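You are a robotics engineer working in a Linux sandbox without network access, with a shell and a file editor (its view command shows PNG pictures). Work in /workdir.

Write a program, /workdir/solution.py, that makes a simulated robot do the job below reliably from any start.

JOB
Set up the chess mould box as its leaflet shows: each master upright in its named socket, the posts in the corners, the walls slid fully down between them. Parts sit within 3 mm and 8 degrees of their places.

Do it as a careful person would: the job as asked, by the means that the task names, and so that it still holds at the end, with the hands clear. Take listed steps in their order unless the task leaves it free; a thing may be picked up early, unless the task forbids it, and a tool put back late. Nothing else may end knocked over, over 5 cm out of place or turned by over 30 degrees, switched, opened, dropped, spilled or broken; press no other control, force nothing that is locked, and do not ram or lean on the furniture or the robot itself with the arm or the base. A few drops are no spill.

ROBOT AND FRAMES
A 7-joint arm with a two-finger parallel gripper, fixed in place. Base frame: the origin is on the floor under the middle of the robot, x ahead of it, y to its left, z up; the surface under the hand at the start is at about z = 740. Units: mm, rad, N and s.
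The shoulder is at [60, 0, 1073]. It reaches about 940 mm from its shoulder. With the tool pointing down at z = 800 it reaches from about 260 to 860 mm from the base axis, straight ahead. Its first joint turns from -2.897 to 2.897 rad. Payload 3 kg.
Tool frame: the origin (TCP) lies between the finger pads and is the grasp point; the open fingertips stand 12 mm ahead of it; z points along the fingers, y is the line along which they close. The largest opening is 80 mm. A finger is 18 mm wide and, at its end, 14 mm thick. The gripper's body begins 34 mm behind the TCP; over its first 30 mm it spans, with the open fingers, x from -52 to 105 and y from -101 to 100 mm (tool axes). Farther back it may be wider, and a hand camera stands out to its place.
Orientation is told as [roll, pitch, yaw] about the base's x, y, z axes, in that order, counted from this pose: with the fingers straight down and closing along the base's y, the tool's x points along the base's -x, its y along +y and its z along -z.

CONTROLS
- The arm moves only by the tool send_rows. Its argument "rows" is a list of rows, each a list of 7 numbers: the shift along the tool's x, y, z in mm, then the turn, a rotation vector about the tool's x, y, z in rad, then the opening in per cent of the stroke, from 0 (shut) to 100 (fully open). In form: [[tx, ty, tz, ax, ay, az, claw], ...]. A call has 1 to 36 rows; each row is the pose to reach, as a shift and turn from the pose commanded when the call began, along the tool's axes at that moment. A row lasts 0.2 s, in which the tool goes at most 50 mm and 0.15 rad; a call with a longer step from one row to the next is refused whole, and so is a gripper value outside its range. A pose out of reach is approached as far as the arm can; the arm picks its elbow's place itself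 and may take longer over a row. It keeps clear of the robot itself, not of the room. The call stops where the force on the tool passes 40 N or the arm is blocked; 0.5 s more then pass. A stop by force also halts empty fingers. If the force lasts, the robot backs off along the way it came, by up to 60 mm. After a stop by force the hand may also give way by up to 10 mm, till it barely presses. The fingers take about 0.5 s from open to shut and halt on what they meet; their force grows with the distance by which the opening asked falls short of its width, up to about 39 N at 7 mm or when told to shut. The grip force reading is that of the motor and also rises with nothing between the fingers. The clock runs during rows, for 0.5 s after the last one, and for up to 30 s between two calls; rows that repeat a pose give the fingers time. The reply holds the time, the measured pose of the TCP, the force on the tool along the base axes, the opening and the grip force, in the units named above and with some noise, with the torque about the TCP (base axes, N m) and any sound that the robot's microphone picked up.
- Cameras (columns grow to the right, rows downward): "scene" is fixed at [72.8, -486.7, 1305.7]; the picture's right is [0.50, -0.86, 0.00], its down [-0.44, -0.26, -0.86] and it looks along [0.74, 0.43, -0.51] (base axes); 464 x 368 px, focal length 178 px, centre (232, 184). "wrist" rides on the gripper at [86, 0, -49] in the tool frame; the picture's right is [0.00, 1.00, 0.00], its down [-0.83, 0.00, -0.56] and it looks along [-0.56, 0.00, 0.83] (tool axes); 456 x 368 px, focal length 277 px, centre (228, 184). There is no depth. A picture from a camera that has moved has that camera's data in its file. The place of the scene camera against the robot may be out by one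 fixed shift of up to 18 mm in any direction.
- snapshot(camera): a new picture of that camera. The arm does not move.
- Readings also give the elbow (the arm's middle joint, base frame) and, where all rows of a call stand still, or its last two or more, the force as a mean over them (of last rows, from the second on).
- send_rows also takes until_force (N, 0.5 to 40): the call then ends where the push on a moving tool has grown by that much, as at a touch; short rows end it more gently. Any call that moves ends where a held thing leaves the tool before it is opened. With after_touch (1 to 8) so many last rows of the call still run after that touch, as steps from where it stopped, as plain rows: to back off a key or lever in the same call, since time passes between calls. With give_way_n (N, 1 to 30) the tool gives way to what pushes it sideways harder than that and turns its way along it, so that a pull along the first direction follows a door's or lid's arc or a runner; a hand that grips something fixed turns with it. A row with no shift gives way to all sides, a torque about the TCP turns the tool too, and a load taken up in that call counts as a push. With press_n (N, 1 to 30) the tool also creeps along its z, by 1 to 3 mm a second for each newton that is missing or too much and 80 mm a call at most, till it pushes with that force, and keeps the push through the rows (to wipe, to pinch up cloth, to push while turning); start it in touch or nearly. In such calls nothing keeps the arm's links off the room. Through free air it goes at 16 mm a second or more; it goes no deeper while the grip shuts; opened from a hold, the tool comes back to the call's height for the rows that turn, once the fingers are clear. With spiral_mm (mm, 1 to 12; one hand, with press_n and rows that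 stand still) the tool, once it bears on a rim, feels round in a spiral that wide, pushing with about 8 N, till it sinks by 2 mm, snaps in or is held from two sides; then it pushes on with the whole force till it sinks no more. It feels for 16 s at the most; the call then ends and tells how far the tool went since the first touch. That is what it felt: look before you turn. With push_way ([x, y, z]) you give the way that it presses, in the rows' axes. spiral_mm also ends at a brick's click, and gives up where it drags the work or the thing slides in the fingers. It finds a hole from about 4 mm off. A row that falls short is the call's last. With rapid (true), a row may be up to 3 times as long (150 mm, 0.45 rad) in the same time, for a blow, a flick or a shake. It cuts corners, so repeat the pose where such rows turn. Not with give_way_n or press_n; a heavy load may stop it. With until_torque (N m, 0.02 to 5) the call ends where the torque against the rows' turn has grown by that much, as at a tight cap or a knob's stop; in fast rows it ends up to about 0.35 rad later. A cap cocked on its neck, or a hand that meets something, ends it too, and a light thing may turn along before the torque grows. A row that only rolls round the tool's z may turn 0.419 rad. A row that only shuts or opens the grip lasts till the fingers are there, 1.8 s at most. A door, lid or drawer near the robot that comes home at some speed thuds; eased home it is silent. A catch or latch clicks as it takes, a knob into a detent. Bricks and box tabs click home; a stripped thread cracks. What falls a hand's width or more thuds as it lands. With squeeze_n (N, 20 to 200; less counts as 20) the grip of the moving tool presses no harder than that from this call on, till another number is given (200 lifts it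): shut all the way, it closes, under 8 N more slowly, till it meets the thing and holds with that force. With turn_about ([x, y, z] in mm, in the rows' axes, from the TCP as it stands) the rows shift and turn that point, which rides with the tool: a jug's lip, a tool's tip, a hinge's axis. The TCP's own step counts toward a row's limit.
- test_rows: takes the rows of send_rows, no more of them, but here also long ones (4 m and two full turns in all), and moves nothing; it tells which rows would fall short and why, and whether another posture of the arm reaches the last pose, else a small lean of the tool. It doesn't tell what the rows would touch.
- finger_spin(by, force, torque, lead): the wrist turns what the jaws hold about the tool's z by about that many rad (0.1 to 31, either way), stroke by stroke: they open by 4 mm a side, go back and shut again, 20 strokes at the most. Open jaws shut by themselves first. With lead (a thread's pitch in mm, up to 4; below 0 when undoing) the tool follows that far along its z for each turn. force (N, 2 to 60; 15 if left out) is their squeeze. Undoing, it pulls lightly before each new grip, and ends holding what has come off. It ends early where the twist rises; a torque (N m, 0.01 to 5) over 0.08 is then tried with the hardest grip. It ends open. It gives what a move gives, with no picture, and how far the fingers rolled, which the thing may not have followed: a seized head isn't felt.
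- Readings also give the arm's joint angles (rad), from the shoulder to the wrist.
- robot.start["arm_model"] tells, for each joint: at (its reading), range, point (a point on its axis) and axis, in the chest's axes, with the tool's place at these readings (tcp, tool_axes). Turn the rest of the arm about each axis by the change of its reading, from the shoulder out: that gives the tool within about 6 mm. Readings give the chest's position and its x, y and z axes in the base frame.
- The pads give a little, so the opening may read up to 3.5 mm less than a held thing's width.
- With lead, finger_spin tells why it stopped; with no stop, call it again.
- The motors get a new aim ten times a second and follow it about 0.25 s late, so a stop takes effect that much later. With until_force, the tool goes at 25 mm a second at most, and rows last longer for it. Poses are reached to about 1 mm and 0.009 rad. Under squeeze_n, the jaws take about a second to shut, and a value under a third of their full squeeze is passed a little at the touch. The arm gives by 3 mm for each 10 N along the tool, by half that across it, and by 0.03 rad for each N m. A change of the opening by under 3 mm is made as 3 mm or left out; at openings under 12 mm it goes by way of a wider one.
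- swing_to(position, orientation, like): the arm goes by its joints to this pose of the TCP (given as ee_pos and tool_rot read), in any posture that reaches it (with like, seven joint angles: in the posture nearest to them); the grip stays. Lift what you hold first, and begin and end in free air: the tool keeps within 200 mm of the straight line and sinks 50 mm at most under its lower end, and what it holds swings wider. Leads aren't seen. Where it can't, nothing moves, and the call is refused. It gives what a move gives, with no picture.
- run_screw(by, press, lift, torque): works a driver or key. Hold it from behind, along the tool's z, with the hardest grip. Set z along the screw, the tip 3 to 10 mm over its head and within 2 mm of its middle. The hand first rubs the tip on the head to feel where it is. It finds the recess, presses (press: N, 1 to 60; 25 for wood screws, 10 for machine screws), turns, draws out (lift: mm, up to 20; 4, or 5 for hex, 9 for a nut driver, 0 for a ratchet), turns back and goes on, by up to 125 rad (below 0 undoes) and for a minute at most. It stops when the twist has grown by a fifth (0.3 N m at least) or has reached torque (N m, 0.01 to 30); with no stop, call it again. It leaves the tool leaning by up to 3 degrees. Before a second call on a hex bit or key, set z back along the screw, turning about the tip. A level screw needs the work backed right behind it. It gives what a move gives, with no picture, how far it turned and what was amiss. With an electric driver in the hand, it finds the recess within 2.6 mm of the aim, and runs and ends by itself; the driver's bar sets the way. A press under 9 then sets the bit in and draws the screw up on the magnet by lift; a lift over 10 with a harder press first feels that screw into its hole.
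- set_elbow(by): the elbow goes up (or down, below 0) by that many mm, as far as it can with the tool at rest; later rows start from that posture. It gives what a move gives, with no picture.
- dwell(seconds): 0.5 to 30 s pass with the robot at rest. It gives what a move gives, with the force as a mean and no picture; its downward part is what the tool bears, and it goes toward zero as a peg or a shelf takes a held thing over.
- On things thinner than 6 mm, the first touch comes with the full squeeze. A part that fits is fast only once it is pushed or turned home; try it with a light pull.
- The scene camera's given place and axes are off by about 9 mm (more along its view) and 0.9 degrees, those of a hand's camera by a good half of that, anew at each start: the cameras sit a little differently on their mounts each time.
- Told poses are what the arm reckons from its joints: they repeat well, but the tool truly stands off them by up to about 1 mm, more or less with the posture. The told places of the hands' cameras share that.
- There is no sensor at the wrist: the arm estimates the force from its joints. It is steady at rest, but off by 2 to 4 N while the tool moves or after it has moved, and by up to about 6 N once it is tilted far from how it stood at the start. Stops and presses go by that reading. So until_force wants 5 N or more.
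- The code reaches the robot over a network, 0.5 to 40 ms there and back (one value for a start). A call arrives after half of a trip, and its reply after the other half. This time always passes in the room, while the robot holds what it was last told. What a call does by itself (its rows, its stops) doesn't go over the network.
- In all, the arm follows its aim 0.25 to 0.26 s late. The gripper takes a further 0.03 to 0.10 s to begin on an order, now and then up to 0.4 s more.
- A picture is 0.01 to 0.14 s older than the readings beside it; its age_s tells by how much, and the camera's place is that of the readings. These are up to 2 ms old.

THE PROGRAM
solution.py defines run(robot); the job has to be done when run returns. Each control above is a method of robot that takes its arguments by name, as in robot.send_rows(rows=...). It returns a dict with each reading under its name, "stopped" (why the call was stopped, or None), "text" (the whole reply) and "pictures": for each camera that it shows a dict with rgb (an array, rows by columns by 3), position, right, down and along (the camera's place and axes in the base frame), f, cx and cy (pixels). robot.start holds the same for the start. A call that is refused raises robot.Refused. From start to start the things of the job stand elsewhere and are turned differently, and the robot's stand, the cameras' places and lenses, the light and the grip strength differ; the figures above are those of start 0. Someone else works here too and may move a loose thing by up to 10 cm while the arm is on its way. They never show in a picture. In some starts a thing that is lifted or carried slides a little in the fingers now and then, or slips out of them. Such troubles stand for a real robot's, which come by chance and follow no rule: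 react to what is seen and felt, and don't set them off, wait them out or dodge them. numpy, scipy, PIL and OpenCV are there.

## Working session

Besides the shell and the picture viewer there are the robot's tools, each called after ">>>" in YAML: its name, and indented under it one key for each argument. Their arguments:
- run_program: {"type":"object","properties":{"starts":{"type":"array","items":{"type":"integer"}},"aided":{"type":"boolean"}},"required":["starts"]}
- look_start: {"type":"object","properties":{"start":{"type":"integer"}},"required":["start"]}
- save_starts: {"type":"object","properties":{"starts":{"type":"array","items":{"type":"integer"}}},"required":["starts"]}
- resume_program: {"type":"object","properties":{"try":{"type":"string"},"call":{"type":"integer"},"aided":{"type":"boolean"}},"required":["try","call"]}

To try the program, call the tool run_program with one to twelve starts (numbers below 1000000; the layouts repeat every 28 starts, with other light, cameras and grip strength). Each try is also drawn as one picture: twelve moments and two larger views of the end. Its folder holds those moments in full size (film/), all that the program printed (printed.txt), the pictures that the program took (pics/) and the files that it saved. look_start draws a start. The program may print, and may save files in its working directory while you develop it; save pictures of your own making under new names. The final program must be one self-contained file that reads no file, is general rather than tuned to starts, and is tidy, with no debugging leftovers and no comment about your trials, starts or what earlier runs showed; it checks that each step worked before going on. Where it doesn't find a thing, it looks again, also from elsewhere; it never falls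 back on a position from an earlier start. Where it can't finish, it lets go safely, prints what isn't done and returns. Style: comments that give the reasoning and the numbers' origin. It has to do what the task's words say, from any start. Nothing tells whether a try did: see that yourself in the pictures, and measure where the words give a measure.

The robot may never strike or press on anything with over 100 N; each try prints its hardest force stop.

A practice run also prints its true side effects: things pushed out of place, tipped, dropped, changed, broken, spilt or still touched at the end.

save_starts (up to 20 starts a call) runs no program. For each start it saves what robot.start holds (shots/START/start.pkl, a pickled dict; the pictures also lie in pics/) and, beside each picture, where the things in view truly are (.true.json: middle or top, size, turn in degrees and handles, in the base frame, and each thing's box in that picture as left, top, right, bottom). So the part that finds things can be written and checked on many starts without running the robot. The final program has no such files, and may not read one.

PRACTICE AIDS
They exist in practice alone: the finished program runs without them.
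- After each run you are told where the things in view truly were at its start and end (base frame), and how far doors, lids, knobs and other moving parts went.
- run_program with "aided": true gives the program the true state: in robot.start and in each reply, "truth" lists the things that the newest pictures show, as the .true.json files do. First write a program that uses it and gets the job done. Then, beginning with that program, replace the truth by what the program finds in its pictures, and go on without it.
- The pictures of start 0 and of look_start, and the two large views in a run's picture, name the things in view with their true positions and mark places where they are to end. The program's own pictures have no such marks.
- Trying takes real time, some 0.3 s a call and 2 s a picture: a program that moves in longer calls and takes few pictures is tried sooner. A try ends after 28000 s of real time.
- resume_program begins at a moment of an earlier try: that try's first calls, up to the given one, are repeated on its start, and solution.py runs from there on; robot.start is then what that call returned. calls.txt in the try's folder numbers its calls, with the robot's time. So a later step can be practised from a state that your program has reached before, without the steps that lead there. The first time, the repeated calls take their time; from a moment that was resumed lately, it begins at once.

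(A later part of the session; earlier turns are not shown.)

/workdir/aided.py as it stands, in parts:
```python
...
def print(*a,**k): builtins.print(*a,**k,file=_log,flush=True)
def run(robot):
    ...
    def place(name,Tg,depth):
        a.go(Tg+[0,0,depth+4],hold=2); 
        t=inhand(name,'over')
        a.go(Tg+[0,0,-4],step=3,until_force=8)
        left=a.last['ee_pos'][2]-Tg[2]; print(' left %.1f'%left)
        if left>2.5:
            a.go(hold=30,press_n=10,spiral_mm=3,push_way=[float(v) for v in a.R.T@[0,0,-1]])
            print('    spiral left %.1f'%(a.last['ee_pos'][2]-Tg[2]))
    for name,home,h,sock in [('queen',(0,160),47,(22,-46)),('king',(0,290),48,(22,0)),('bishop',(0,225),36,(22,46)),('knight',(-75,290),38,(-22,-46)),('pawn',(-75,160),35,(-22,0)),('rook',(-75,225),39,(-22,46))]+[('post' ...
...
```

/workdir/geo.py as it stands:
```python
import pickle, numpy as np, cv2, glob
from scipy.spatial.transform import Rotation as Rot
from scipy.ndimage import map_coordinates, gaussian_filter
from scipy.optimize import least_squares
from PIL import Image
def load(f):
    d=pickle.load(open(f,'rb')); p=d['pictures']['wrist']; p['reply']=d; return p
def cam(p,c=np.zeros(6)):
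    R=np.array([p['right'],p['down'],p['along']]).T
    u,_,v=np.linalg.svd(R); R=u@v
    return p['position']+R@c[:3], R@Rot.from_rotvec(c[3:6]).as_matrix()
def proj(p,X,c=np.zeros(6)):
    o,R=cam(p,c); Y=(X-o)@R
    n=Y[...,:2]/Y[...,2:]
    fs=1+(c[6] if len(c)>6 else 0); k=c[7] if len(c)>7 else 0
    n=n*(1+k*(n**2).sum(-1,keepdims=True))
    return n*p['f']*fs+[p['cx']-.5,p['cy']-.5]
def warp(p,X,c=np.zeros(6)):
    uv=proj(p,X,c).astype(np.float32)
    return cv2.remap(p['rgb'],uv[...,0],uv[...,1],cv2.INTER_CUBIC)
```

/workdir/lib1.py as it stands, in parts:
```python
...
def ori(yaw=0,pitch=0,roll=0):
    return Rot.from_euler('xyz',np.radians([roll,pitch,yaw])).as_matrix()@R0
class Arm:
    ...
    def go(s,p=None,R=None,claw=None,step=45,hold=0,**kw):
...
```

>>> run_program:
  starts: [1,3,4,6,7,13,11,21]
  aided: true

```text
start 1: the program ran to its end; ended at 265 s after 263 calls; force stops 0; side effects: none; picture: runs/009_start1/film.png
truly, at the start (base frame, mm): blue bishop master middle [403.0, 601.0, 775.0], turned -45.0 degrees; white king master middle [357.0, 647.0, 782.0], turned -45.0 degrees; red queen master middle [444.0, 569.0, 779.0], turned 22.0 degrees; green rook master middle [367.0, 548.0, 771.0], turned -178.0 degrees; grey pawn master middle [396.0, 502.0, 768.0], turned -45.0 degrees; yellow knight master middle [317.0, 603.0, 774.0], turned 57.0 degrees; slotted corner post middle [516.0, 608.0, 793.0], turned -45.0 degrees; slotted corner post middle [477.0, 647.0, 793.0], turned -45.0 degrees; slotted corner post middle [438.0, 686.0, 793.0], turned -45.0 degrees; slotted corner post middle [400.0, 725.0, 793.0], turned -45.0 degrees; long mould wall middle [792.0, 212.0, 788.0], turned 45.0 degrees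; long mould wall middle [753.0, 251.0, 788.0], turned 45.0 degrees; short mould wall middle [714.0, 290.0, 788.0], turned 45.0 degrees; short mould wall middle [675.0, 329.0, 788.0], turned 45.0 degrees
truly, at the end (base frame, mm): blue bishop master middle [545.0, 491.0, 786.0], turned -45.0 degrees; white king master middle [578.0, 458.0, 793.0], turned -46.0 degrees; red queen master middle [610.0, 426.0, 790.0], turned 22.0 degrees; green rook master middle [514.0, 460.0, 782.0], turned -178.0 degrees; grey pawn master middle [547.0, 427.0, 779.0], turned -45.0 degrees; yellow knight master middle [579.0, 394.0, 785.0], turned -44.0 degrees; slotted corner post middle [659.0, 423.0, 797.0], turned -45.0 degrees; slotted corner post middle [543.0, 540.0, 797.0], turned -45.0 degrees; slotted corner post middle [580.0, 344.0, 797.0], turned -46.0 degrees; slotted corner post middle [464.0, 461.0, 797.0], turned -45.0 degrees; long mould wall middle [521.0, 403.0, 804.0], turned -45.0 degrees; long mould wall middle [602.0, 481.0, 804.0], turned -45.0 degrees; short mould wall middle [504.0, 501.0, 804.0], turned 45.0 degrees; short mould wall middle [620.0, 385.0, 804.0], turned 45.0 degrees; mould base middle [562.0, 442.0, 757.0], turned -45.0 degrees; chess mould parts board middle [580.0, 460.0, 750.0], turned -45.0 degrees

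start 3: the program ran to its end; ended at 271 s after 262 calls; force stops 0; side effects: none; picture: runs/009_start3/film.png
truly, at the start (base frame, mm): blue bishop master middle [660.0, -10.0, 775.0], turned -90.0 degrees; white king master middle [662.0, 36.0, 782.0], turned -90.0 degrees; red queen master middle [660.0, -75.0, 779.0], turned -90.0 degrees; green rook master middle [585.0, -10.0, 771.0], turned -90.0 degrees; grey pawn master middle [585.0, -75.0, 768.0], turned -90.0 degrees; yellow knight master middle [599.0, 50.0, 774.0], turned -45.0 degrees; slotted corner post middle [745.0, -85.0, 793.0], turned -90.0 degrees; slotted corner post middle [745.0, -30.0, 793.0], turned -90.0 degrees; slotted corner post middle [745.0, 25.0, 793.0], turned -90.0 degrees; slotted corner post middle [745.0, 80.0, 793.0], turned -90.0 degrees; long mould wall middle [660.0, -560.0, 788.0], turned 0.0 degrees; long mould wall middle [660.0, -505.0, 788.0], turned 0.0 degrees; short mould wall middle [660.0, -450.0, 788.0], turned 0.0 degrees; short mould wall middle [660.0, -395.0, 788.0], turned 0.0 degrees
truly, at the end (base frame, mm): blue bishop master middle [683.0, -189.0, 786.0], turned -90.0 degrees; white king master middle [683.0, -235.0, 793.0], turned -90.0 degrees; red queen master middle [684.0, -281.0, 790.0], turned -90.0 degrees; green rook master middle [639.0, -189.0, 782.0], turned -90.0 degrees; grey pawn master middle [639.0, -235.0, 779.0], turned -90.0 degrees; yellow knight master middle [639.0, -281.0, 785.0], turned -89.0 degrees; slotted corner post middle [717.0, -317.0, 797.0], turned -90.0 degrees; slotted corner post middle [718.0, -153.0, 797.0], turned -90.0 degrees; slotted corner post middle [603.0, -317.0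, 797.0], turned -90.0 degrees; slotted corner post middle [602.0, -153.0, 797.0], turned -90.0 degrees; long mould wall middle [602.0, -236.0, 804.0], turned -89.0 degrees; long mould wall middle [718.0, -235.0, 804.0], turned -90.0 degrees; short mould wall middle [664.0, -152.0, 851.0], turned 5.0 degrees; short mould wall middle [660.0, -318.0, 804.0], turned 0.0 degrees; mould base middle [660.0, -235.0, 757.0], turned -90.0 degrees; chess mould parts board middle [685.0, -235.0, 750.0], turned -90.0 degrees

start 4: the program ran to its end; ended at 246 s after 252 calls; force stops 0; side effects: none; picture: runs/009_start4/film.png
truly, at the start (base frame, mm): blue bishop master middle [660.0, -60.0, 775.0], turned -90.0 degrees; white king master middle [660.0, 5.0, 782.0], turned -90.0 degrees; red queen master middle [660.0, -125.0, 779.0], turned -90.0 degrees; green rook master middle [585.0, -60.0, 771.0], turned -90.0 degrees; grey pawn master middle [604.0, -113.0, 768.0], turned 115.0 degrees; yellow knight master middle [585.0, 5.0, 774.0], turned -90.0 degrees; slotted corner post middle [745.0, -135.0, 793.0], turned -90.0 degrees; slotted corner post middle [745.0, -80.0, 793.0], turned -90.0 degrees; slotted corner post middle [745.0, -25.0, 793.0], turned -90.0 degrees; slotted corner post middle [745.0, 30.0, 793.0], turned -90.0 degrees; long mould wall middle [660.0, -610.0, 788.0], turned 0.0 degrees; long mould wall middle [660.0, -555.0, 788.0], turned 0.0 degrees; short mould wall middle [660.0, -500.0, 788.0], turned 0.0 degrees; short mould wall middle [660.0, -445.0, 788.0], turned 0.0 degrees
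truly, at the end (base frame, mm): blue bishop master middle [683.0, -239.0, 786.0], turned -90.0 degrees; white king master middle [671.0, -103.0, 761.0], turned 20.0 degrees; red queen master middle [683.0, -330.0, 790.0], turned -90.0 degrees; green rook master middle [639.0, -239.0, 782.0], turned -90.0 degrees; grey pawn master middle [639.0, -284.0, 779.0], turned 114.0 degrees; yellow knight master middle [639.0, -330.0, 785.0], turned -90.0 degrees; slotted corner post middle [716.0, -367.0, 797.0], turned -91.0 degrees; slotted corner post middle [716.0, -200.0, 797.0], turned -90.0 degrees; slotted corner post middle [604.0, -367.0, 797.0], turned -90.0 degrees; slotted corner post middle [604.0, -202.0, 797.0], turned -90.0 degrees; long mould wall middle [605.0, -284.0, 804.0], turned -90.0 degrees; long mould wall middle [717.0, -273.0, 840.0], turned -85.0 degrees; short mould wall middle [673.0, -448.0, 763.0], turned 0.0 degrees; short mould wall middle [660.0, -366.0, 804.0], turned 0.0 degrees; mould base middle [660.0, -285.0, 757.0], turned -90.0 degrees; chess mould parts board middle [685.0, -285.0, 750.0], turned -90.0 degrees

start 6: the program ran to its end; ended at 270 s after 261 calls; force stops 0; side effects: none; picture: runs/009_start6/film.png
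truly, at the start (base frame, mm): blue bishop master middle [672.0, -28.0, 775.0], turned 2.0 degrees; white king master middle [660.0, 55.0, 782.0], turned -90.0 degrees; red queen master middle [679.0, -82.0, 779.0], turned 100.0 degrees; green rook master middle [585.0, -10.0, 771.0], turned -90.0 degrees; grey pawn master middle [585.0, -75.0, 768.0], turned -90.0 degrees; yellow knight master middle [601.0, 43.0, 774.0], turned 42.0 degrees; slotted corner post middle [745.0, -85.0, 793.0], turned -90.0 degrees; slotted corner post middle [745.0, -30.0, 793.0], turned -90.0 degrees; slotted corner post middle [745.0, 25.0, 793.0], turned -90.0 degrees; slotted corner post middle [745.0, 80.0, 793.0], turned -90.0 degrees; long mould wall middle [660.0, -560.0, 788.0], turned 0.0 degrees; long mould wall middle [660.0, -505.0, 788.0], turned 0.0 degrees; short mould wall middle [660.0, -450.0, 788.0], turned 0.0 degrees; short mould wall middle [660.0, -395.0, 788.0], turned 0.0 degrees; mould base middle [660.0, -235.0, 757.0], turned -90.0 degrees; chess mould parts board middle [685.0, -235.0, 750.0], turned -90.0 degrees
truly, at the end (base frame, mm): blue bishop master middle [683.0, -189.0, 786.0], turned 2.0 degrees; white king master middle [683.0, -235.0, 793.0], turned -90.0 degrees; red queen master middle [683.0, -281.0, 790.0], turned 103.0 degrees; green rook master middle [639.0, -189.0, 782.0], turned -90.0 degrees; grey pawn master middle [639.0, -235.0, 779.0], turned -90.0 degrees; yellow knight master middle [639.0, -281.0, 785.0], turned -90.0 degrees; slotted corner post middle [716.0, -317.0, 797.0], turned -90.0 degrees; slotted corner post middle [716.0, -153.0, 797.0], turned -90.0 degrees; slotted corner post middle [604.0, -317.0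, 797.0], turned -90.0 degrees; slotted corner post middle [604.0, -153.0, 797.0], turned -90.0 degrees; long mould wall middle [604.0, -235.0, 804.0], turned -90.0 degrees; long mould wall middle [717.0, -235.0, 804.0], turned -90.0 degrees; short mould wall middle [661.0, -153.0, 804.0], turned 0.0 degrees; short mould wall middle [661.0, -317.0, 804.0], turned 0.0 degrees; mould base middle [660.0, -235.0, 757.0], turned -90.0 degrees; chess mould parts board middle [685.0, -235.0, 750.0], turned -90.0 degrees

start 7: the program ran to its end; ended at 246 s after 253 calls; force stops 0; side effects: none; picture: runs/009_start7/film.png
truly, at the start (base frame, mm): blue bishop master middle [660.0, -60.0, 775.0], turned -90.0 degrees; white king master middle [660.0, 5.0, 782.0], turned -90.0 degrees; red queen master middle [675.0, -138.0, 779.0], turned 2.0 degrees; green rook master middle [585.0, -60.0, 771.0], turned -90.0 degrees; grey pawn master middle [600.0, -130.0, 768.0], turned 147.0 degrees; yellow knight master middle [597.0, 16.0, 774.0], turned -27.0 degrees; slotted corner post middle [745.0, -135.0, 793.0], turned -90.0 degrees; slotted corner post middle [745.0, -80.0, 793.0], turned -90.0 degrees; slotted corner post middle [745.0, -25.0, 793.0], turned -90.0 degrees; slotted corner post middle [745.0, 30.0, 793.0], turned -90.0 degrees; long mould wall middle [660.0, -610.0, 788.0], turned 0.0 degrees; long mould wall middle [660.0, -555.0, 788.0], turned 0.0 degrees; short mould wall middle [660.0, -500.0, 788.0], turned 0.0 degrees; short mould wall middle [660.0, -445.0, 788.0], turned 0.0 degrees
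truly, at the end (base frame, mm): blue bishop master middle [683.0, -239.0, 786.0], turned -96.0 degrees; white king master middle [682.0, 28.0, 761.0], turned -1.0 degrees; red queen master middle [683.0, -331.0, 790.0], turned 2.0 degrees; green rook master middle [638.0, -239.0, 782.0], turned -90.0 degrees; grey pawn master middle [639.0, -285.0, 779.0], turned 147.0 degrees; yellow knight master middle [638.0, -331.0, 785.0], turned -89.0 degrees; slotted corner post middle [716.0, -367.0, 797.0], turned -90.0 degrees; slotted corner post middle [716.0, -203.0, 797.0], turned -90.0 degrees; slotted corner post middle [603.0, -367.0, 797.0], turned -90.0 degrees; slotted corner post middle [603.0, -203.0, 797.0], turned -90.0 degrees; long mould wall middle [603.0, -286.0, 804.0], turned -90.0 degrees; long mould wall middle [716.0, -284.0, 804.0], turned -90.0 degrees; short mould wall middle [661.0, -203.0, 804.0], turned 0.0 degrees; short mould wall middle [660.0, -442.0, 788.0], turned 0.0 degrees; mould base middle [660.0, -285.0, 757.0], turned -90.0 degrees; chess mould parts board middle [685.0, -285.0, 750.0], turned -90.0 degrees

start 13: the program ran to its end; ended at 294 s after 254 calls; force stops 0; side effects: none; picture: runs/009_start13/film.png
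truly, at the start (base frame, mm): blue bishop master middle [544.0, 460.0, 775.0], turned -45.0 degrees; white king master middle [499.0, 506.0, 782.0], turned -45.0 degrees; red queen master middle [590.0, 414.0, 779.0], turned -45.0 degrees; green rook master middle [491.0, 407.0, 771.0], turned -45.0 degrees; grey pawn master middle [537.0, 361.0, 768.0], turned -45.0 degrees; yellow knight master middle [446.0, 428.0, 774.0], turned -46.0 degrees; slotted corner post middle [658.0, 467.0, 793.0], turned -45.0 degrees; slotted corner post middle [619.0, 506.0, 793.0], turned -45.0 degrees; slotted corner post middle [580.0, 544.0, 793.0], turned -45.0 degrees; slotted corner post middle [541.0, 583.0, 793.0], turned -45.0 degrees; long mould wall middle [933.0, 71.0, 788.0], turned 45.0 degrees; long mould wall middle [894.0, 110.0, 788.0], turned 45.0 degrees; short mould wall middle [856.0, 148.0, 788.0], turned 45.0 degrees; short mould wall middle [817.0, 187.0, 788.0], turned 45.0 degrees
truly, at the end (base frame, mm): blue bishop master middle [688.0, 349.0, 786.0], turned -41.0 degrees; white king master middle [720.0, 317.0, 793.0], turned -42.0 degrees; red queen master middle [753.0, 284.0, 790.0], turned -45.0 degrees; green rook master middle [656.0, 318.0, 782.0], turned -45.0 degrees; grey pawn master middle [688.0, 285.0, 779.0], turned -37.0 degrees; yellow knight master middle [721.0, 253.0, 785.0], turned -45.0 degrees; slotted corner post middle [801.0, 282.0, 797.0], turned -45.0 degrees; slotted corner post middle [620.0, 507.0, 793.0], turned -45.0 degrees; slotted corner post middle [722.0, 203.0, 797.0], turned -45.0 degrees; slotted corner post middle [606.0, 319.0, 797.0], turned -45.0 degrees; long mould wall middle [875.0, 88.0, 763.0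], turned 43.0 degrees; long mould wall middle [743.0, 341.0, 804.0], turned -45.0 degrees; short mould wall middle [645.0, 358.0, 804.0], turned 45.0 degrees; short mould wall middle [762.0, 243.0, 804.0], turned 45.0 degrees; mould base middle [704.0, 300.0, 757.0], turned -45.0 degrees; chess mould parts board middle [721.0, 318.0, 750.0], turned -45.0 degrees

start 11: the program ran to its end; ended at 267 s after 258 calls; force stops 0; side effects: none; picture: runs/009_start11/film.png
truly, at the start (base frame, mm): blue bishop master middle [521.0, 480.0, 775.0], turned -49.0 degrees; white king master middle [463.0, 541.0, 782.0], turned -45.0 degrees; red queen master middle [572.0, 449.0, 779.0], turned 150.0 degrees; green rook master middle [456.0, 442.0, 771.0], turned -45.0 degrees; grey pawn master middle [502.0, 396.0, 768.0], turned -45.0 degrees; yellow knight master middle [410.0, 488.0, 774.0], turned -45.0 degrees; slotted corner post middle [622.0, 502.0, 793.0], turned -45.0 degrees; slotted corner post middle [583.0, 541.0, 793.0], turned -45.0 degrees; slotted corner post middle [544.0, 580.0, 793.0], turned -45.0 degrees; slotted corner post middle [506.0, 619.0, 793.0], turned -45.0 degrees; long mould wall middle [898.0, 106.0, 788.0], turned 45.0 degrees; long mould wall middle [859.0, 145.0, 788.0], turned 45.0 degrees; short mould wall middle [820.0, 184.0, 788.0], turned 45.0 degrees; short mould wall middle [781.0, 223.0, 788.0], turned 45.0 degrees
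truly, at the end (base frame, mm): blue bishop master middle [652.0, 384.0, 786.0], turned -50.0 degrees; white king master middle [684.0, 351.0, 793.0], turned -45.0 degrees; red queen master middle [717.0, 319.0, 790.0], turned 150.0 degrees; green rook master middle [621.0, 353.0, 782.0], turned -45.0 degrees; grey pawn master middle [654.0, 320.0, 779.0], turned -45.0 degrees; yellow knight master middle [686.0, 288.0, 785.0], turned -45.0 degrees; slotted corner post middle [766.0, 317.0, 797.0], turned -45.0 degrees; slotted corner post middle [650.0, 433.0, 797.0], turned -45.0 degrees; slotted corner post middle [686.0, 238.0, 797.0], turned -45.0 degrees; slotted corner post middle [539.0, 664.0, 759.0], turned -39.0 degrees; long mould wall middle [629.0, 297.0, 804.0], turned -45.0 degrees; long mould wall middle [708.0, 375.0, 804.0], turned -45.0 degrees; short mould wall middle [526.0, 387.0, 761.0], turned 136.0 degrees; short mould wall middle [726.0, 278.0, 804.0], turned 45.0 degrees; mould base middle [668.0, 335.0, 757.0], turned -45.0 degrees; chess mould parts board middle [686.0, 354.0, 750.0], turned -45.0 degrees

start 21: the program ran to its end; ended at 255 s after 255 calls; force stops 0; side effects: mould wall0 is still touched; picture: runs/009_start21/film.png
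truly, at the start (base frame, mm): blue bishop master middle [660.0, 140.0, 775.0], turned -90.0 degrees; white king master middle [671.0, 191.0, 782.0], turned -31.0 degrees; red queen master middle [660.0, 75.0, 779.0], turned -90.0 degrees; green rook master middle [585.0, 140.0, 771.0], turned -90.0 degrees; grey pawn master middle [594.0, 59.0, 768.0], turned 61.0 degrees; yellow knight master middle [601.0, 193.0, 774.0], turned 44.0 degrees; slotted corner post middle [745.0, 65.0, 793.0], turned -90.0 degrees; slotted corner post middle [745.0, 120.0, 793.0], turned -90.0 degrees; slotted corner post middle [745.0, 175.0, 793.0], turned -90.0 degrees; slotted corner post middle [745.0, 230.0, 793.0], turned -90.0 degrees; long mould wall middle [660.0, -410.0, 788.0], turned 0.0 degrees; long mould wall middle [660.0, -355.0, 788.0], turned 0.0 degrees; short mould wall middle [660.0, -300.0, 788.0], turned 0.0 degrees; short mould wall middle [660.0, -245.0, 788.0], turned 0.0 degrees; mould base middle [660.0, -85.0, 757.0], turned -90.0 degrees; chess mould parts board middle [685.0, -85.0, 750.0], turned -90.0 degrees
truly, at the end (base frame, mm): blue bishop master middle [683.0, -38.0, 786.0], turned -106.0 degrees; white king master middle [682.0, -84.0, 793.0], turned -37.0 degrees; red queen master middle [662.0, 42.0, 779.0], turned -91.0 degrees; green rook master middle [638.0, -38.0, 782.0], turned -89.0 degrees; grey pawn master middle [638.0, -84.0, 779.0], turned 61.0 degrees; yellow knight master middle [638.0, -130.0, 785.0], turned -90.0 degrees; slotted corner post middle [716.0, -166.0, 797.0], turned -90.0 degrees; slotted corner post middle [744.0, 122.0, 793.0], turned -87.0 degrees; slotted corner post middle [603.0, -166.0, 797.0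], turned -90.0 degrees; slotted corner post middle [603.0, -2.0, 797.0], turned -90.0 degrees; long mould wall middle [199.0, 46.0, 742.0], turned -52.0 degrees; long mould wall middle [716.0, -82.0, 804.0], turned -90.0 degrees; short mould wall middle [709.0, 3.0, 815.0], turned 92.0 degrees; short mould wall middle [660.0, -166.0, 804.0], turned 0.0 degrees; mould base middle [659.0, -84.0, 757.0], turned -90.0 degrees; chess mould parts board middle [685.0, -85.0, 750.0], turned -90.0 degrees
```

```bash
cd /workdir && cat > an1.py <<'E'
import re,sys,numpy as np
for f in sys.argv[1:]:
    print('==',f)
    name=''
    for l in open(f):
        l=l.rstrip()
        if re.match(r'^(queen|king|bishop|knight|pawn|rook|post|long|short)',l): name=l[:22]
        g=re.findall(r'(grip|lift|carry|over) \[([^\]]*)\] (\S+) (\S+) op ([\d.]+)',l)
        odd=False
        if len(g)>1:
            v=np.array([[float(x) for x in a[1].split()]+[float(a[2])] for a in g]); odd=np.ptp(v,axis=0).max()>2
        if odd or any(k in l for k in('LOST','MOVED','unseen','sound','thud','heard')):
            print(name,'|',re.sub(r'\s+',' ',l).replace('. ',' ')[:230])
E
python3 an1.py runs/009_start*/log.txt
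```

```text
== runs/009_start1/log.txt
== runs/009_start11/log.txt
post [ 86. 315. 825.]  |  lift [-54 9 160.] 87 -39.0 op 0.0; carry [-112 -0 124.] 0 -45.0 op 0.0;LOST
== runs/009_start13/log.txt
post [ 86. 205. 825.]  |  lift [ -3 -0 128.] 0 -45.0 op 0.0; carry [-30 122 128.] 0 -45.0 op 0.0;LOST
long 26 50 |  lift [ 41 48 158.] 121 50.0 op 0.0; carry [ 13 112 139.] 0 -45.0 op 0.0;LOST
== runs/009_start21/log.txt
queen [  0. 160. 796.] |  grip [-0 1 16.] 0 -90.0 op 19.1; lift [-0 1 16.] 0 -90.0 op 19.1; go [ 682 -131 892.] -> [671.4, -31.2, 891.8] F [1.7, 0.7, 0.4] op 0.0 stopped in row 3: the held thing left the tool; the commanded pose is now the measured one ['
queen [  0. 160. 796.] |  carry [ 9 73 113.] 0 -91.0 op 0.0;LOST
post [ 85. 205. 825.]  |  lift [ 1 2 128.] 1 -87.0 op 0.0; carry [-28 125 128.] 0 -87.0 op 0.0;LOST
short 0 0 |  grip [-0 1 32.] 0 0.0 op 4.9; lift [-0 0 32.] 0 0.0 op 4.9; carry [ 1 -21 27.] 49 3.0 op 15.7; over [17 2 45.] 30 1.0 op 3.5; left 74.3
== runs/009_start3/log.txt
== runs/009_start4/log.txt
king [  0. 290. 797.]  |  carry [ 8 143 132.] 98 23.0 op 0.0;LOST
short 0 0 |  lift [-41 7 125.] 25 1.0 op 0.0; carry [ 0 -163 131.] 0 0.0 op 0.0;LOST
== runs/009_start6/log.txt
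== runs/009_start7/log.txt
king [  0. 290. 797.]  |  carry [-13 140 134.] 98 -1.0 op 0.0;LOST
short 0 0 |  lift [-1 2 56.] 5 0.0 op 0.0; carry [ -1 -75 147.] 5 0.0 op 0.0;LOST
```

```bash
cd /workdir && f(){ sed -E 's/ +/ /g; s/\. / /g; s/.push_way.: \[[^]]*\]//' | cut -c1-250; }; for s in 4 7; do echo == $s; grep -A4 -E '^king|^short' runs/009_start$s/log.txt | grep -v '^--' | grep -E -B1 -A1 'left the|LOST|sound' | f; done; echo == 11; grep -A3 '^post . 86. 315' runs/009_start11/log.txt | f;  echo == 13; grep -A3 -E '^post . 86. 205|^long 26' runs/009_start13/log.txt | f; echo == 3; tail -12 runs/009_start3/log.txt | f; grep -h 'left' runs/009_start*/log.txt | grep -oE '(spiral )?left -?[0-9.]+' | awk '{printf "%s ", $0}' | sed 's/spiral left/S/g; s/left //g'
```

```text
== 4
king [ 0 290 797.] 0.0
 grip [ 0 0 14.] 0 -90.0 op 19.5; lift [-0 1 14.] 0 -90.0 op 19.5; go [ 682 -285 893.] -> [678.9, -247.0, 892.8] F [0.1, -0.2, -0.9] op 0.0 stopped in row 7: the held thing left the tool; the commanded pose is now the measured one 
 carry [ 8 143 132.] 98 23.0 op 0.0;LOST
 truth [([670.0, -104.0, 761.0], 23.0, 98, [736.0, 787.0])]
--
 go [ 660 -500 820.] -> [661.0, -500.0, 818.9] F [0.0, -0.9, -0.8] op 4.8 
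 grip [ 1 0 31.] 0 0.0 op 4.8; go [ 648.8 -490.6 930 ] -> [649.9, -490.9, 929.1] F [1.2, -1.0, -0.7] op 0.0 stopped in row 4: the held thing left the tool; the commanded pose is now the measured one 
 lift [-41 7 125.] 25 1.0 op 0.0; carry [ 0 -163 131.] 0 0.0 op 0.0;LOST
 truth [([673.0, -448.0, 763.0], 0.0, 90, [761.0, 766.0]), ([660.0, -366.0, 804.0], 0.0, 0, [765.0, 843.0])]
== 7
king [ 0 290 797.] 0.0
 grip [-1 0 14.] 1 -90.0 op 19.6; lift [-0 1 15.] 1 -90.0 op 19.6; go [ 682 -285 893.] -> [668.6, -112.5, 894.0] F [-0.2, 0.7, 1.4] op 0.0 stopped in row 3: the held thing left the tool; the commanded pose is now the measured one 
 carry [-13 140 134.] 98 -1.0 op 0.0;LOST
 truth [([682.0, 28.0, 761.0], -1.0, 98, [735.0, 787.0])]
--
 go [ 660 -445 820.] -> [660.2, -444.5, 820.6] F [-0.2, 0.1, 0.8] op 4.8 
 grip [ 0 0 33.] 0 0.0 op 4.8; go [ 648.8 -436.7 930 ] -> [659.0, -444.1, 844.2] F [0.1, -1.7, -0.5] op 0.0 stopped in row 1: the held thing left the tool; the commanded pose is now the measured one 
 lift [-1 2 56.] 5 0.0 op 0.0; carry [ -1 -75 147.] 5 0.0 op 0.0;LOST
 truth [([660.0, -500.0, 788.0], 0.0, 0, [749.0, 827.0]), ([660.0, -442.0, 788.0], 0.0, 5, [749.0, 827.0])]
== 11
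post [ 86 315 825.] 0.0
 grip [ 3 0 32.] 0 -45.0 op 20.0; go [506 619 921.] -> [506.9, 618.9, 920.3] F [0.6, 0.5, -0.7] op 0.0 stopped in row 4: the held thing left the tool; the commanded pose is now the measured one 
 lift [-54 9 160.] 87 -39.0 op 0.0; carry [-112 -0 124.] 0 -45.0 op 0.0;LOST
 truth [([766.0, 317.0, 797.0], -45.0, 0, [753.0, 841.0]), ([650.0, 433.0, 797.0], -45.0, 0, [753.0, 841.0]), ([687.0, 238.0, 797.0], -45.0, 0, [753.0, 841.0]), ([539.0, 663.0, 759.0], -39.0, 90, [749.0, 769.0])]
== 13
post [ 86 205 825.] 0.0
 grip [-1 1 32.] 0 -45.0 op 19.9; go [619 506 921.] -> [617.3, 504.5, 920.8] F [-0.3, -1.1, -0.7] op 0.0 stopped in row 4: the held thing left the tool; the commanded pose is now the measured one 
 lift [ -3 -0 128.] 0 -45.0 op 0.0; carry [-30 122 128.] 0 -45.0 op 0.0;LOST
 truth [([801.0, 282.0, 797.0], -45.0, 0, [753.0, 841.0]), ([620.0, 506.0, 793.0], -45.0, 0, [749.0, 837.0]), ([580.0, 544.0, 793.0], -45.0, 0, [749.0, 837.0]), ([541.0, 583.0, 793.0], -45.0, 0, [749.0, 837.0])]
--
long 26 50
 go [898 35.3 820 ] -> [897.5, 35.5, 821.5] F [0.3, -0.9, -1.8] op 4.7 
 grip [-30 -0 52.] 0 45.0 op 4.7; go [882.3 34.6 930 ] -> [881.3, 34.9, 931.2] F [0.4, -0.9, -0.8] op 0.0 stopped in row 4: the held thing left the tool; the commanded pose is now the measured one 
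 lift [ 41 48 158.] 121 50.0 op 0.0; carry [ 13 112 139.] 0 -45.0 op 0.0;LOST
== 3
 grip [-25 0 36.] 0 0.0 op 4.9; lift [-25 0 37.] 0 0.0 op 4.9; carry [-25 0 36.] 0 -90.0 op 4.9; over [-25 0 36.] 0 -90.0 op 4.9; left -0.6
 end [ 0 -1.] [765.0, 843.0] 0 -90.0
short 0 0
 go [ 660 -395 820.] -> [659.5, -396.0, 820.0] F [1.5, 1.7, -0.4] op 4.9 
 grip [-0 1 32.] 1 0.0 op 4.9; lift [-1 0 32.] 0 0.0 op 4.9; carry [-0 -0 32.] 0 0.0 op 4.9; over [-1 1 32.] 0 0.0 op 4.9; left -0.1
 end [ 0 -1.] [765.0, 843.0] 0 0.0
short 0 0
 go [ 660 -450 820.] -> [659.1, -449.9, 820.0] F [-0.1, 0.4, 0.4] op 4.9 
 grip [-1 -0 32.] 0 0.0 op 4.9; lift [-1 0 32.] 0 0.0 op 4.9; carry [-0 0 32.] 0 0.0 op 4.9; over [-0 -0 32.] 0 0.0 op 4.9; left 75.5
 go [ 661.4 -153.2 911.5] {'press_n': 10, 'spiral_mm': 3, } -> [657.7, -154.0, 903.0] F [-0.7, 0.2, 0.1] op 4.9 stopped in row 27: it sank and bears again, or is held from two sides; the commanded pose ['the tool went since the first touch: [-3.6, -0
 spiral left 67.0
 end [4 1.] [790.0, 913.0] 38 5.0
0.1 -0.4 -0.6 5.3 S 0.1 0.5 -0.8 12.0 S -0.1 10.6 S -0.6 11.4 S 0.1 0.0 0.6 0.2 0.1 0.1 -0.2 -0.4 0.1 -0.3 -0.9 -1.3 10.1 S -1.1 10.4 S -1.0 0.8 0.9 -0.8 -0.9 74.1 S 64.3 -0.7 5.3 S 0.6 4.7 S 2.8 0.3 3.5 S -1.6 -0.1 0.5 -0.2 11.9 S -0.3 0.2 -0.2 -0.1 0.6 0.3 -0.7 0.2 5.1 S -0.2 -0.3 -0.1 12.6 S 0.7 -0.3 73.4 S 60.8 1.0 74.3 S 66.5 -0.1 -3.4 0.4 5.0 S 0.5 -0.1 -1.2 -0.4 10.0 S -0.8 0.4 0.0 -0.6 -0.6 -0.1 75.5 S 67.0 0.1 -0.4 -0.1 -0.1 0.1 11.4 S -0.1 -0.1 1.0 1.2 75.1 S 68.7 -0.4 -1.1 3.9 S -2.9 0.9 -0.6 4.8 S -0.4 -0.8 -1.0 -0.1 -0.3 0.0 0.7 -0.5 -0.1 -1.1 0.0 0.4 -0.1 5.0 S 0.2 0.8 0.3 12.6 S 0.7 -1.0 12.3 S 0.2 -1.1 0.0 -0.3 -0.4 
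```

```bash
cd /workdir
cat lib1.py > solution.py; cat >> solution.py <<'E'
def run(robot):
    a=Arm(robot); a.v=False
    p=robot.start['pictures']['scene']; o=np.array(p['position']); al=np.array(p['along'])
    yaw=np.degrees(np.arctan2(al[1],al[0])); h=np.array([al[0],al[1],0]); h/=np.linalg.norm(h)
    c=o+h*270+[0,0,-130]
    a.go([430,-100,1100],ori(0)); 
    for k,(dy,claw) in enumerate([(-90,80),(-90,0),(0,80),(0,20)]):
        a.go(c,ori(yaw+dy),claw=claw,hold=4); r=robot.snapshot(camera='scene'); r['p']=a.last['ee_pos']; r['R']=a.R
        pickle.dump(r,open(f'hand{k}.pkl','wb'))
E
```

```text
(no output)
```

>>> run_program:
  starts: [14]
  aided: true

```text
start 14: the program ran to its end; ended at 14 s after 9 calls; force stops 0; side effects: none; picture: runs/010_start14/film.png
truly, at the start (base frame, mm): blue bishop master middle [660.0, 90.0, 775.0], turned -90.0 degrees; white king master middle [662.0, 142.0, 782.0], turned 71.0 degrees; red queen master middle [651.0, 12.0, 779.0], turned -64.0 degrees; green rook master middle [585.0, 90.0, 771.0], turned -90.0 degrees; grey pawn master middle [585.0, 25.0, 768.0], turned -90.0 degrees; yellow knight master middle [585.0, 155.0, 774.0], turned -90.0 degrees; slotted corner post middle [745.0, 15.0, 793.0], turned -90.0 degrees; slotted corner post middle [745.0, 70.0, 793.0], turned -90.0 degrees; slotted corner post middle [745.0, 125.0, 793.0], turned -90.0 degrees; slotted corner post middle [745.0, 180.0, 793.0], turned -90.0 degrees; long mould wall middle [660.0, -460.0, 788.0], turned 0.0 degrees; long mould wall middle [660.0, -405.0, 788.0], turned 0.0 degrees; short mould wall middle [660.0, -350.0, 788.0], turned 0.0 degrees; short mould wall middle [660.0, -295.0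, 788.0], turned 0.0 degrees
truly, at the end (base frame, mm): blue bishop master middle [660.0, 90.0, 775.0], turned -90.0 degrees; white king master middle [662.0, 142.0, 782.0], turned 71.0 degrees; red queen master middle [651.0, 12.0, 779.0], turned -64.0 degrees; green rook master middle [585.0, 90.0, 771.0], turned -90.0 degrees; grey pawn master middle [585.0, 25.0, 768.0], turned -90.0 degrees; yellow knight master middle [585.0, 155.0, 774.0], turned -90.0 degrees; slotted corner post middle [745.0, 15.0, 793.0], turned -90.0 degrees; slotted corner post middle [745.0, 70.0, 793.0], turned -90.0 degrees; slotted corner post middle [745.0, 125.0, 793.0], turned -90.0 degrees; slotted corner post middle [745.0, 180.0, 793.0], turned -90.0 degrees; long mould wall middle [660.0, -460.0, 788.0], turned 0.0 degrees; long mould wall middle [660.0, -405.0, 788.0], turned 0.0 degrees; short mould wall middle [660.0, -350.0, 788.0], turned 0.0 degrees; short mould wall middle [660.0, -295.0, 788.0], turned 0.0 degrees
```

```bash
cd /workdir && cat > t5.py <<'E'
from geo import *
D=sorted(glob.glob('runs/*_start14'))[-1]
ims=[];s=3
for k in (1,2):
    r=pickle.load(open(f'{D}/hand{k}.pkl','rb')); p=r['pictures']['scene']
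    u,z=np.meshgrid(-130+np.arange(260*s)/s,-200+np.arange(240*s)/s)
    ax=r['R'][:,0 if k<2 else 1]
    im=warp(p,r['p']+u[...,None]*ax+z[...,None]*r['R'][:,2])
    for v in range(-120,130,20): im[::6,(v+130)*s]=(255,0,0); cv2.putText(im,str(v),((v+130)*s,710),0,.4,(255,255,0),1)
    for v in range(-200,40,20): im[(v+200)*s,::6]=(255,0,0); cv2.putText(im,str(v),(0,(v+200)*s),0,.4,(255,255,0),1)
    ims.append(im)
Image.fromarray(np.hstack(ims)).save('v/a.png')
E
python3 t5.py
```

```text
(no output)
```

View /workdir/v/a.png

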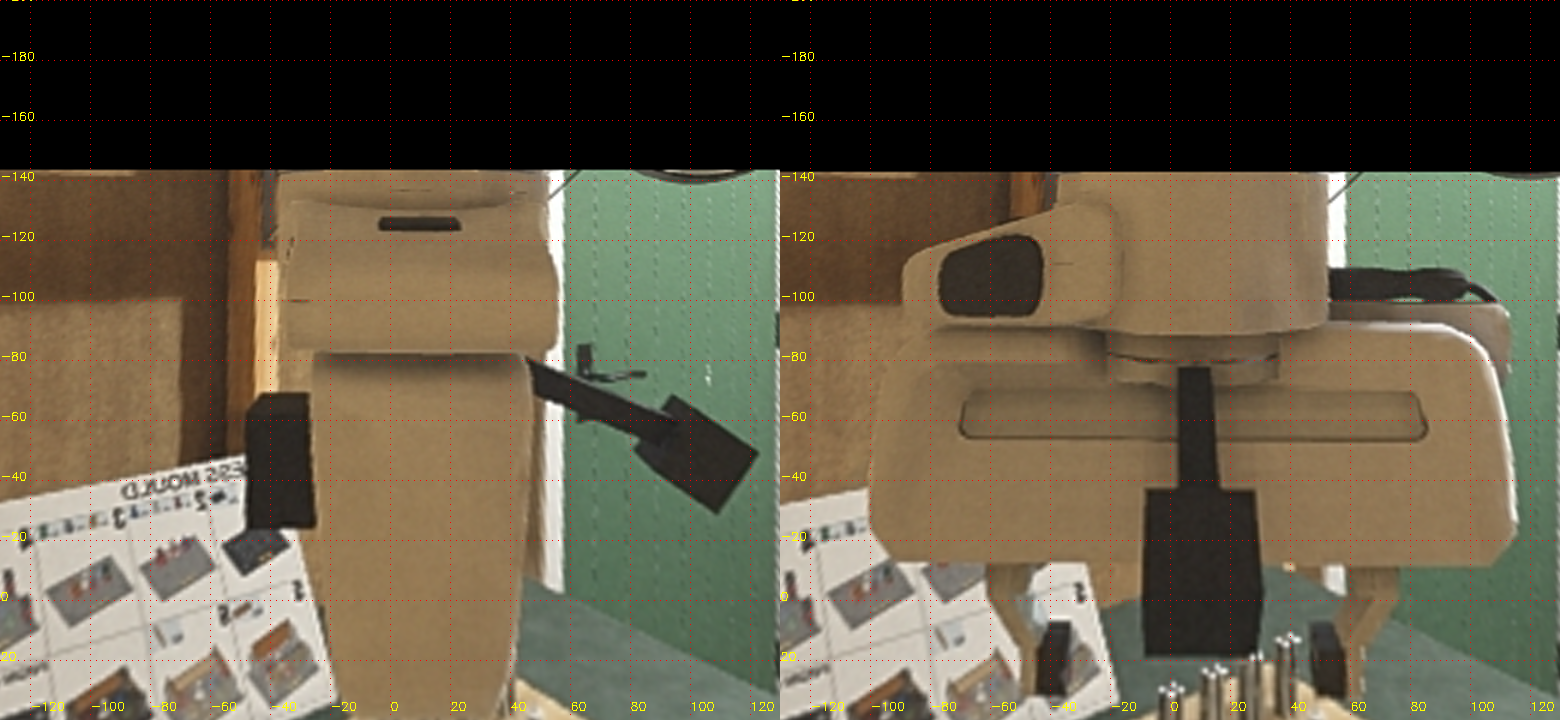

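```bash
cd /workdir && ls
cat > an2.py <<'E'
import re,sys,json,numpy as np
for f in sys.argv[1:]:
    print(f[5:16],' '.join(re.sub(r'\s+','',l.split(']')[0]).replace('.',' ') for l in open(f) if re.match(r'^(queen|king|bishop|knight|pawn|rook|post) \[',l)))
E
python3 an2.py runs/009_start*/log.txt
```

```text
aided.py
an1.py
cal5.npy
geo.py
lib0.py
lib1.py
pics
runs
sheet.py
shots
solution.py
start0
summ.py
summ.txt
summ2.py
t1.py
t2.py
t2lib.py
t3.py
t4.py
t5.py
v
009_start1/ queen[6 173 796  king[0 290 797  bishop[0 225 785  knight[-59 287 787  pawn[-75 160 784  rook[-63 213 788  post[85 150 825  post[85 205 825  post[85 260 825  post[85 315 825 
009_start11 queen[12 148 796  king[0 290 797  bishop[-2 206 785  knight[-75 290 787  pawn[-75 160 784  rook[-75 225 788  post[85 150 825  post[85 205 825  post[85 260 825  post[86 315 825 
009_start13 queen[0 161 796  king[1 290 797  bishop[0 226 785  knight[-92 272 787  pawn[-75 161 784  rook[-75 226 788  post[86 150 825  post[86 205 825  post[85 260 825  post[85 315 825 
009_start21 queen[0 160 796  king[11 276 797  bishop[0 225 785  knight[-59 278 787  pawn[-66 144 784  rook[-75 225 788  post[85 150 825  post[85 205 825  post[85 260 825  post[85 315 825 
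009_start3/ queen[0 160 796  king[2 271 797  bishop[0 225 785  knight[-61 285 787  pawn[-75 160 784  rook[-75 225 788  post[85 150 825  post[85 205 825  post[85 260 825  post[85 315 825 
009_start4/ queen[0 160 796  king[0 290 797  bishop[0 228 785  knight[-75 290 787  pawn[-56 172 784  rook[-75 225 788  post[85 150 825  post[85 205 825  post[85 260 825  post[85 315 825 
009_start6/ queen[19 153 796  king[0 290 797  bishop[12 207 785  knight[-59 278 787  pawn[-75 160 784  rook[-75 225 788  post[85 150 825  post[85 205 825  post[85 260 825  post[85 315 825 
009_start7/ queen[15 147 796  king[0 290 797  bishop[-6 205 785  knight[-63 301 787  pawn[-60 155 784  rook[-75 225 788  post[85 150 825  post[85 205 825  post[85 260 825  post[85 315 825 
```

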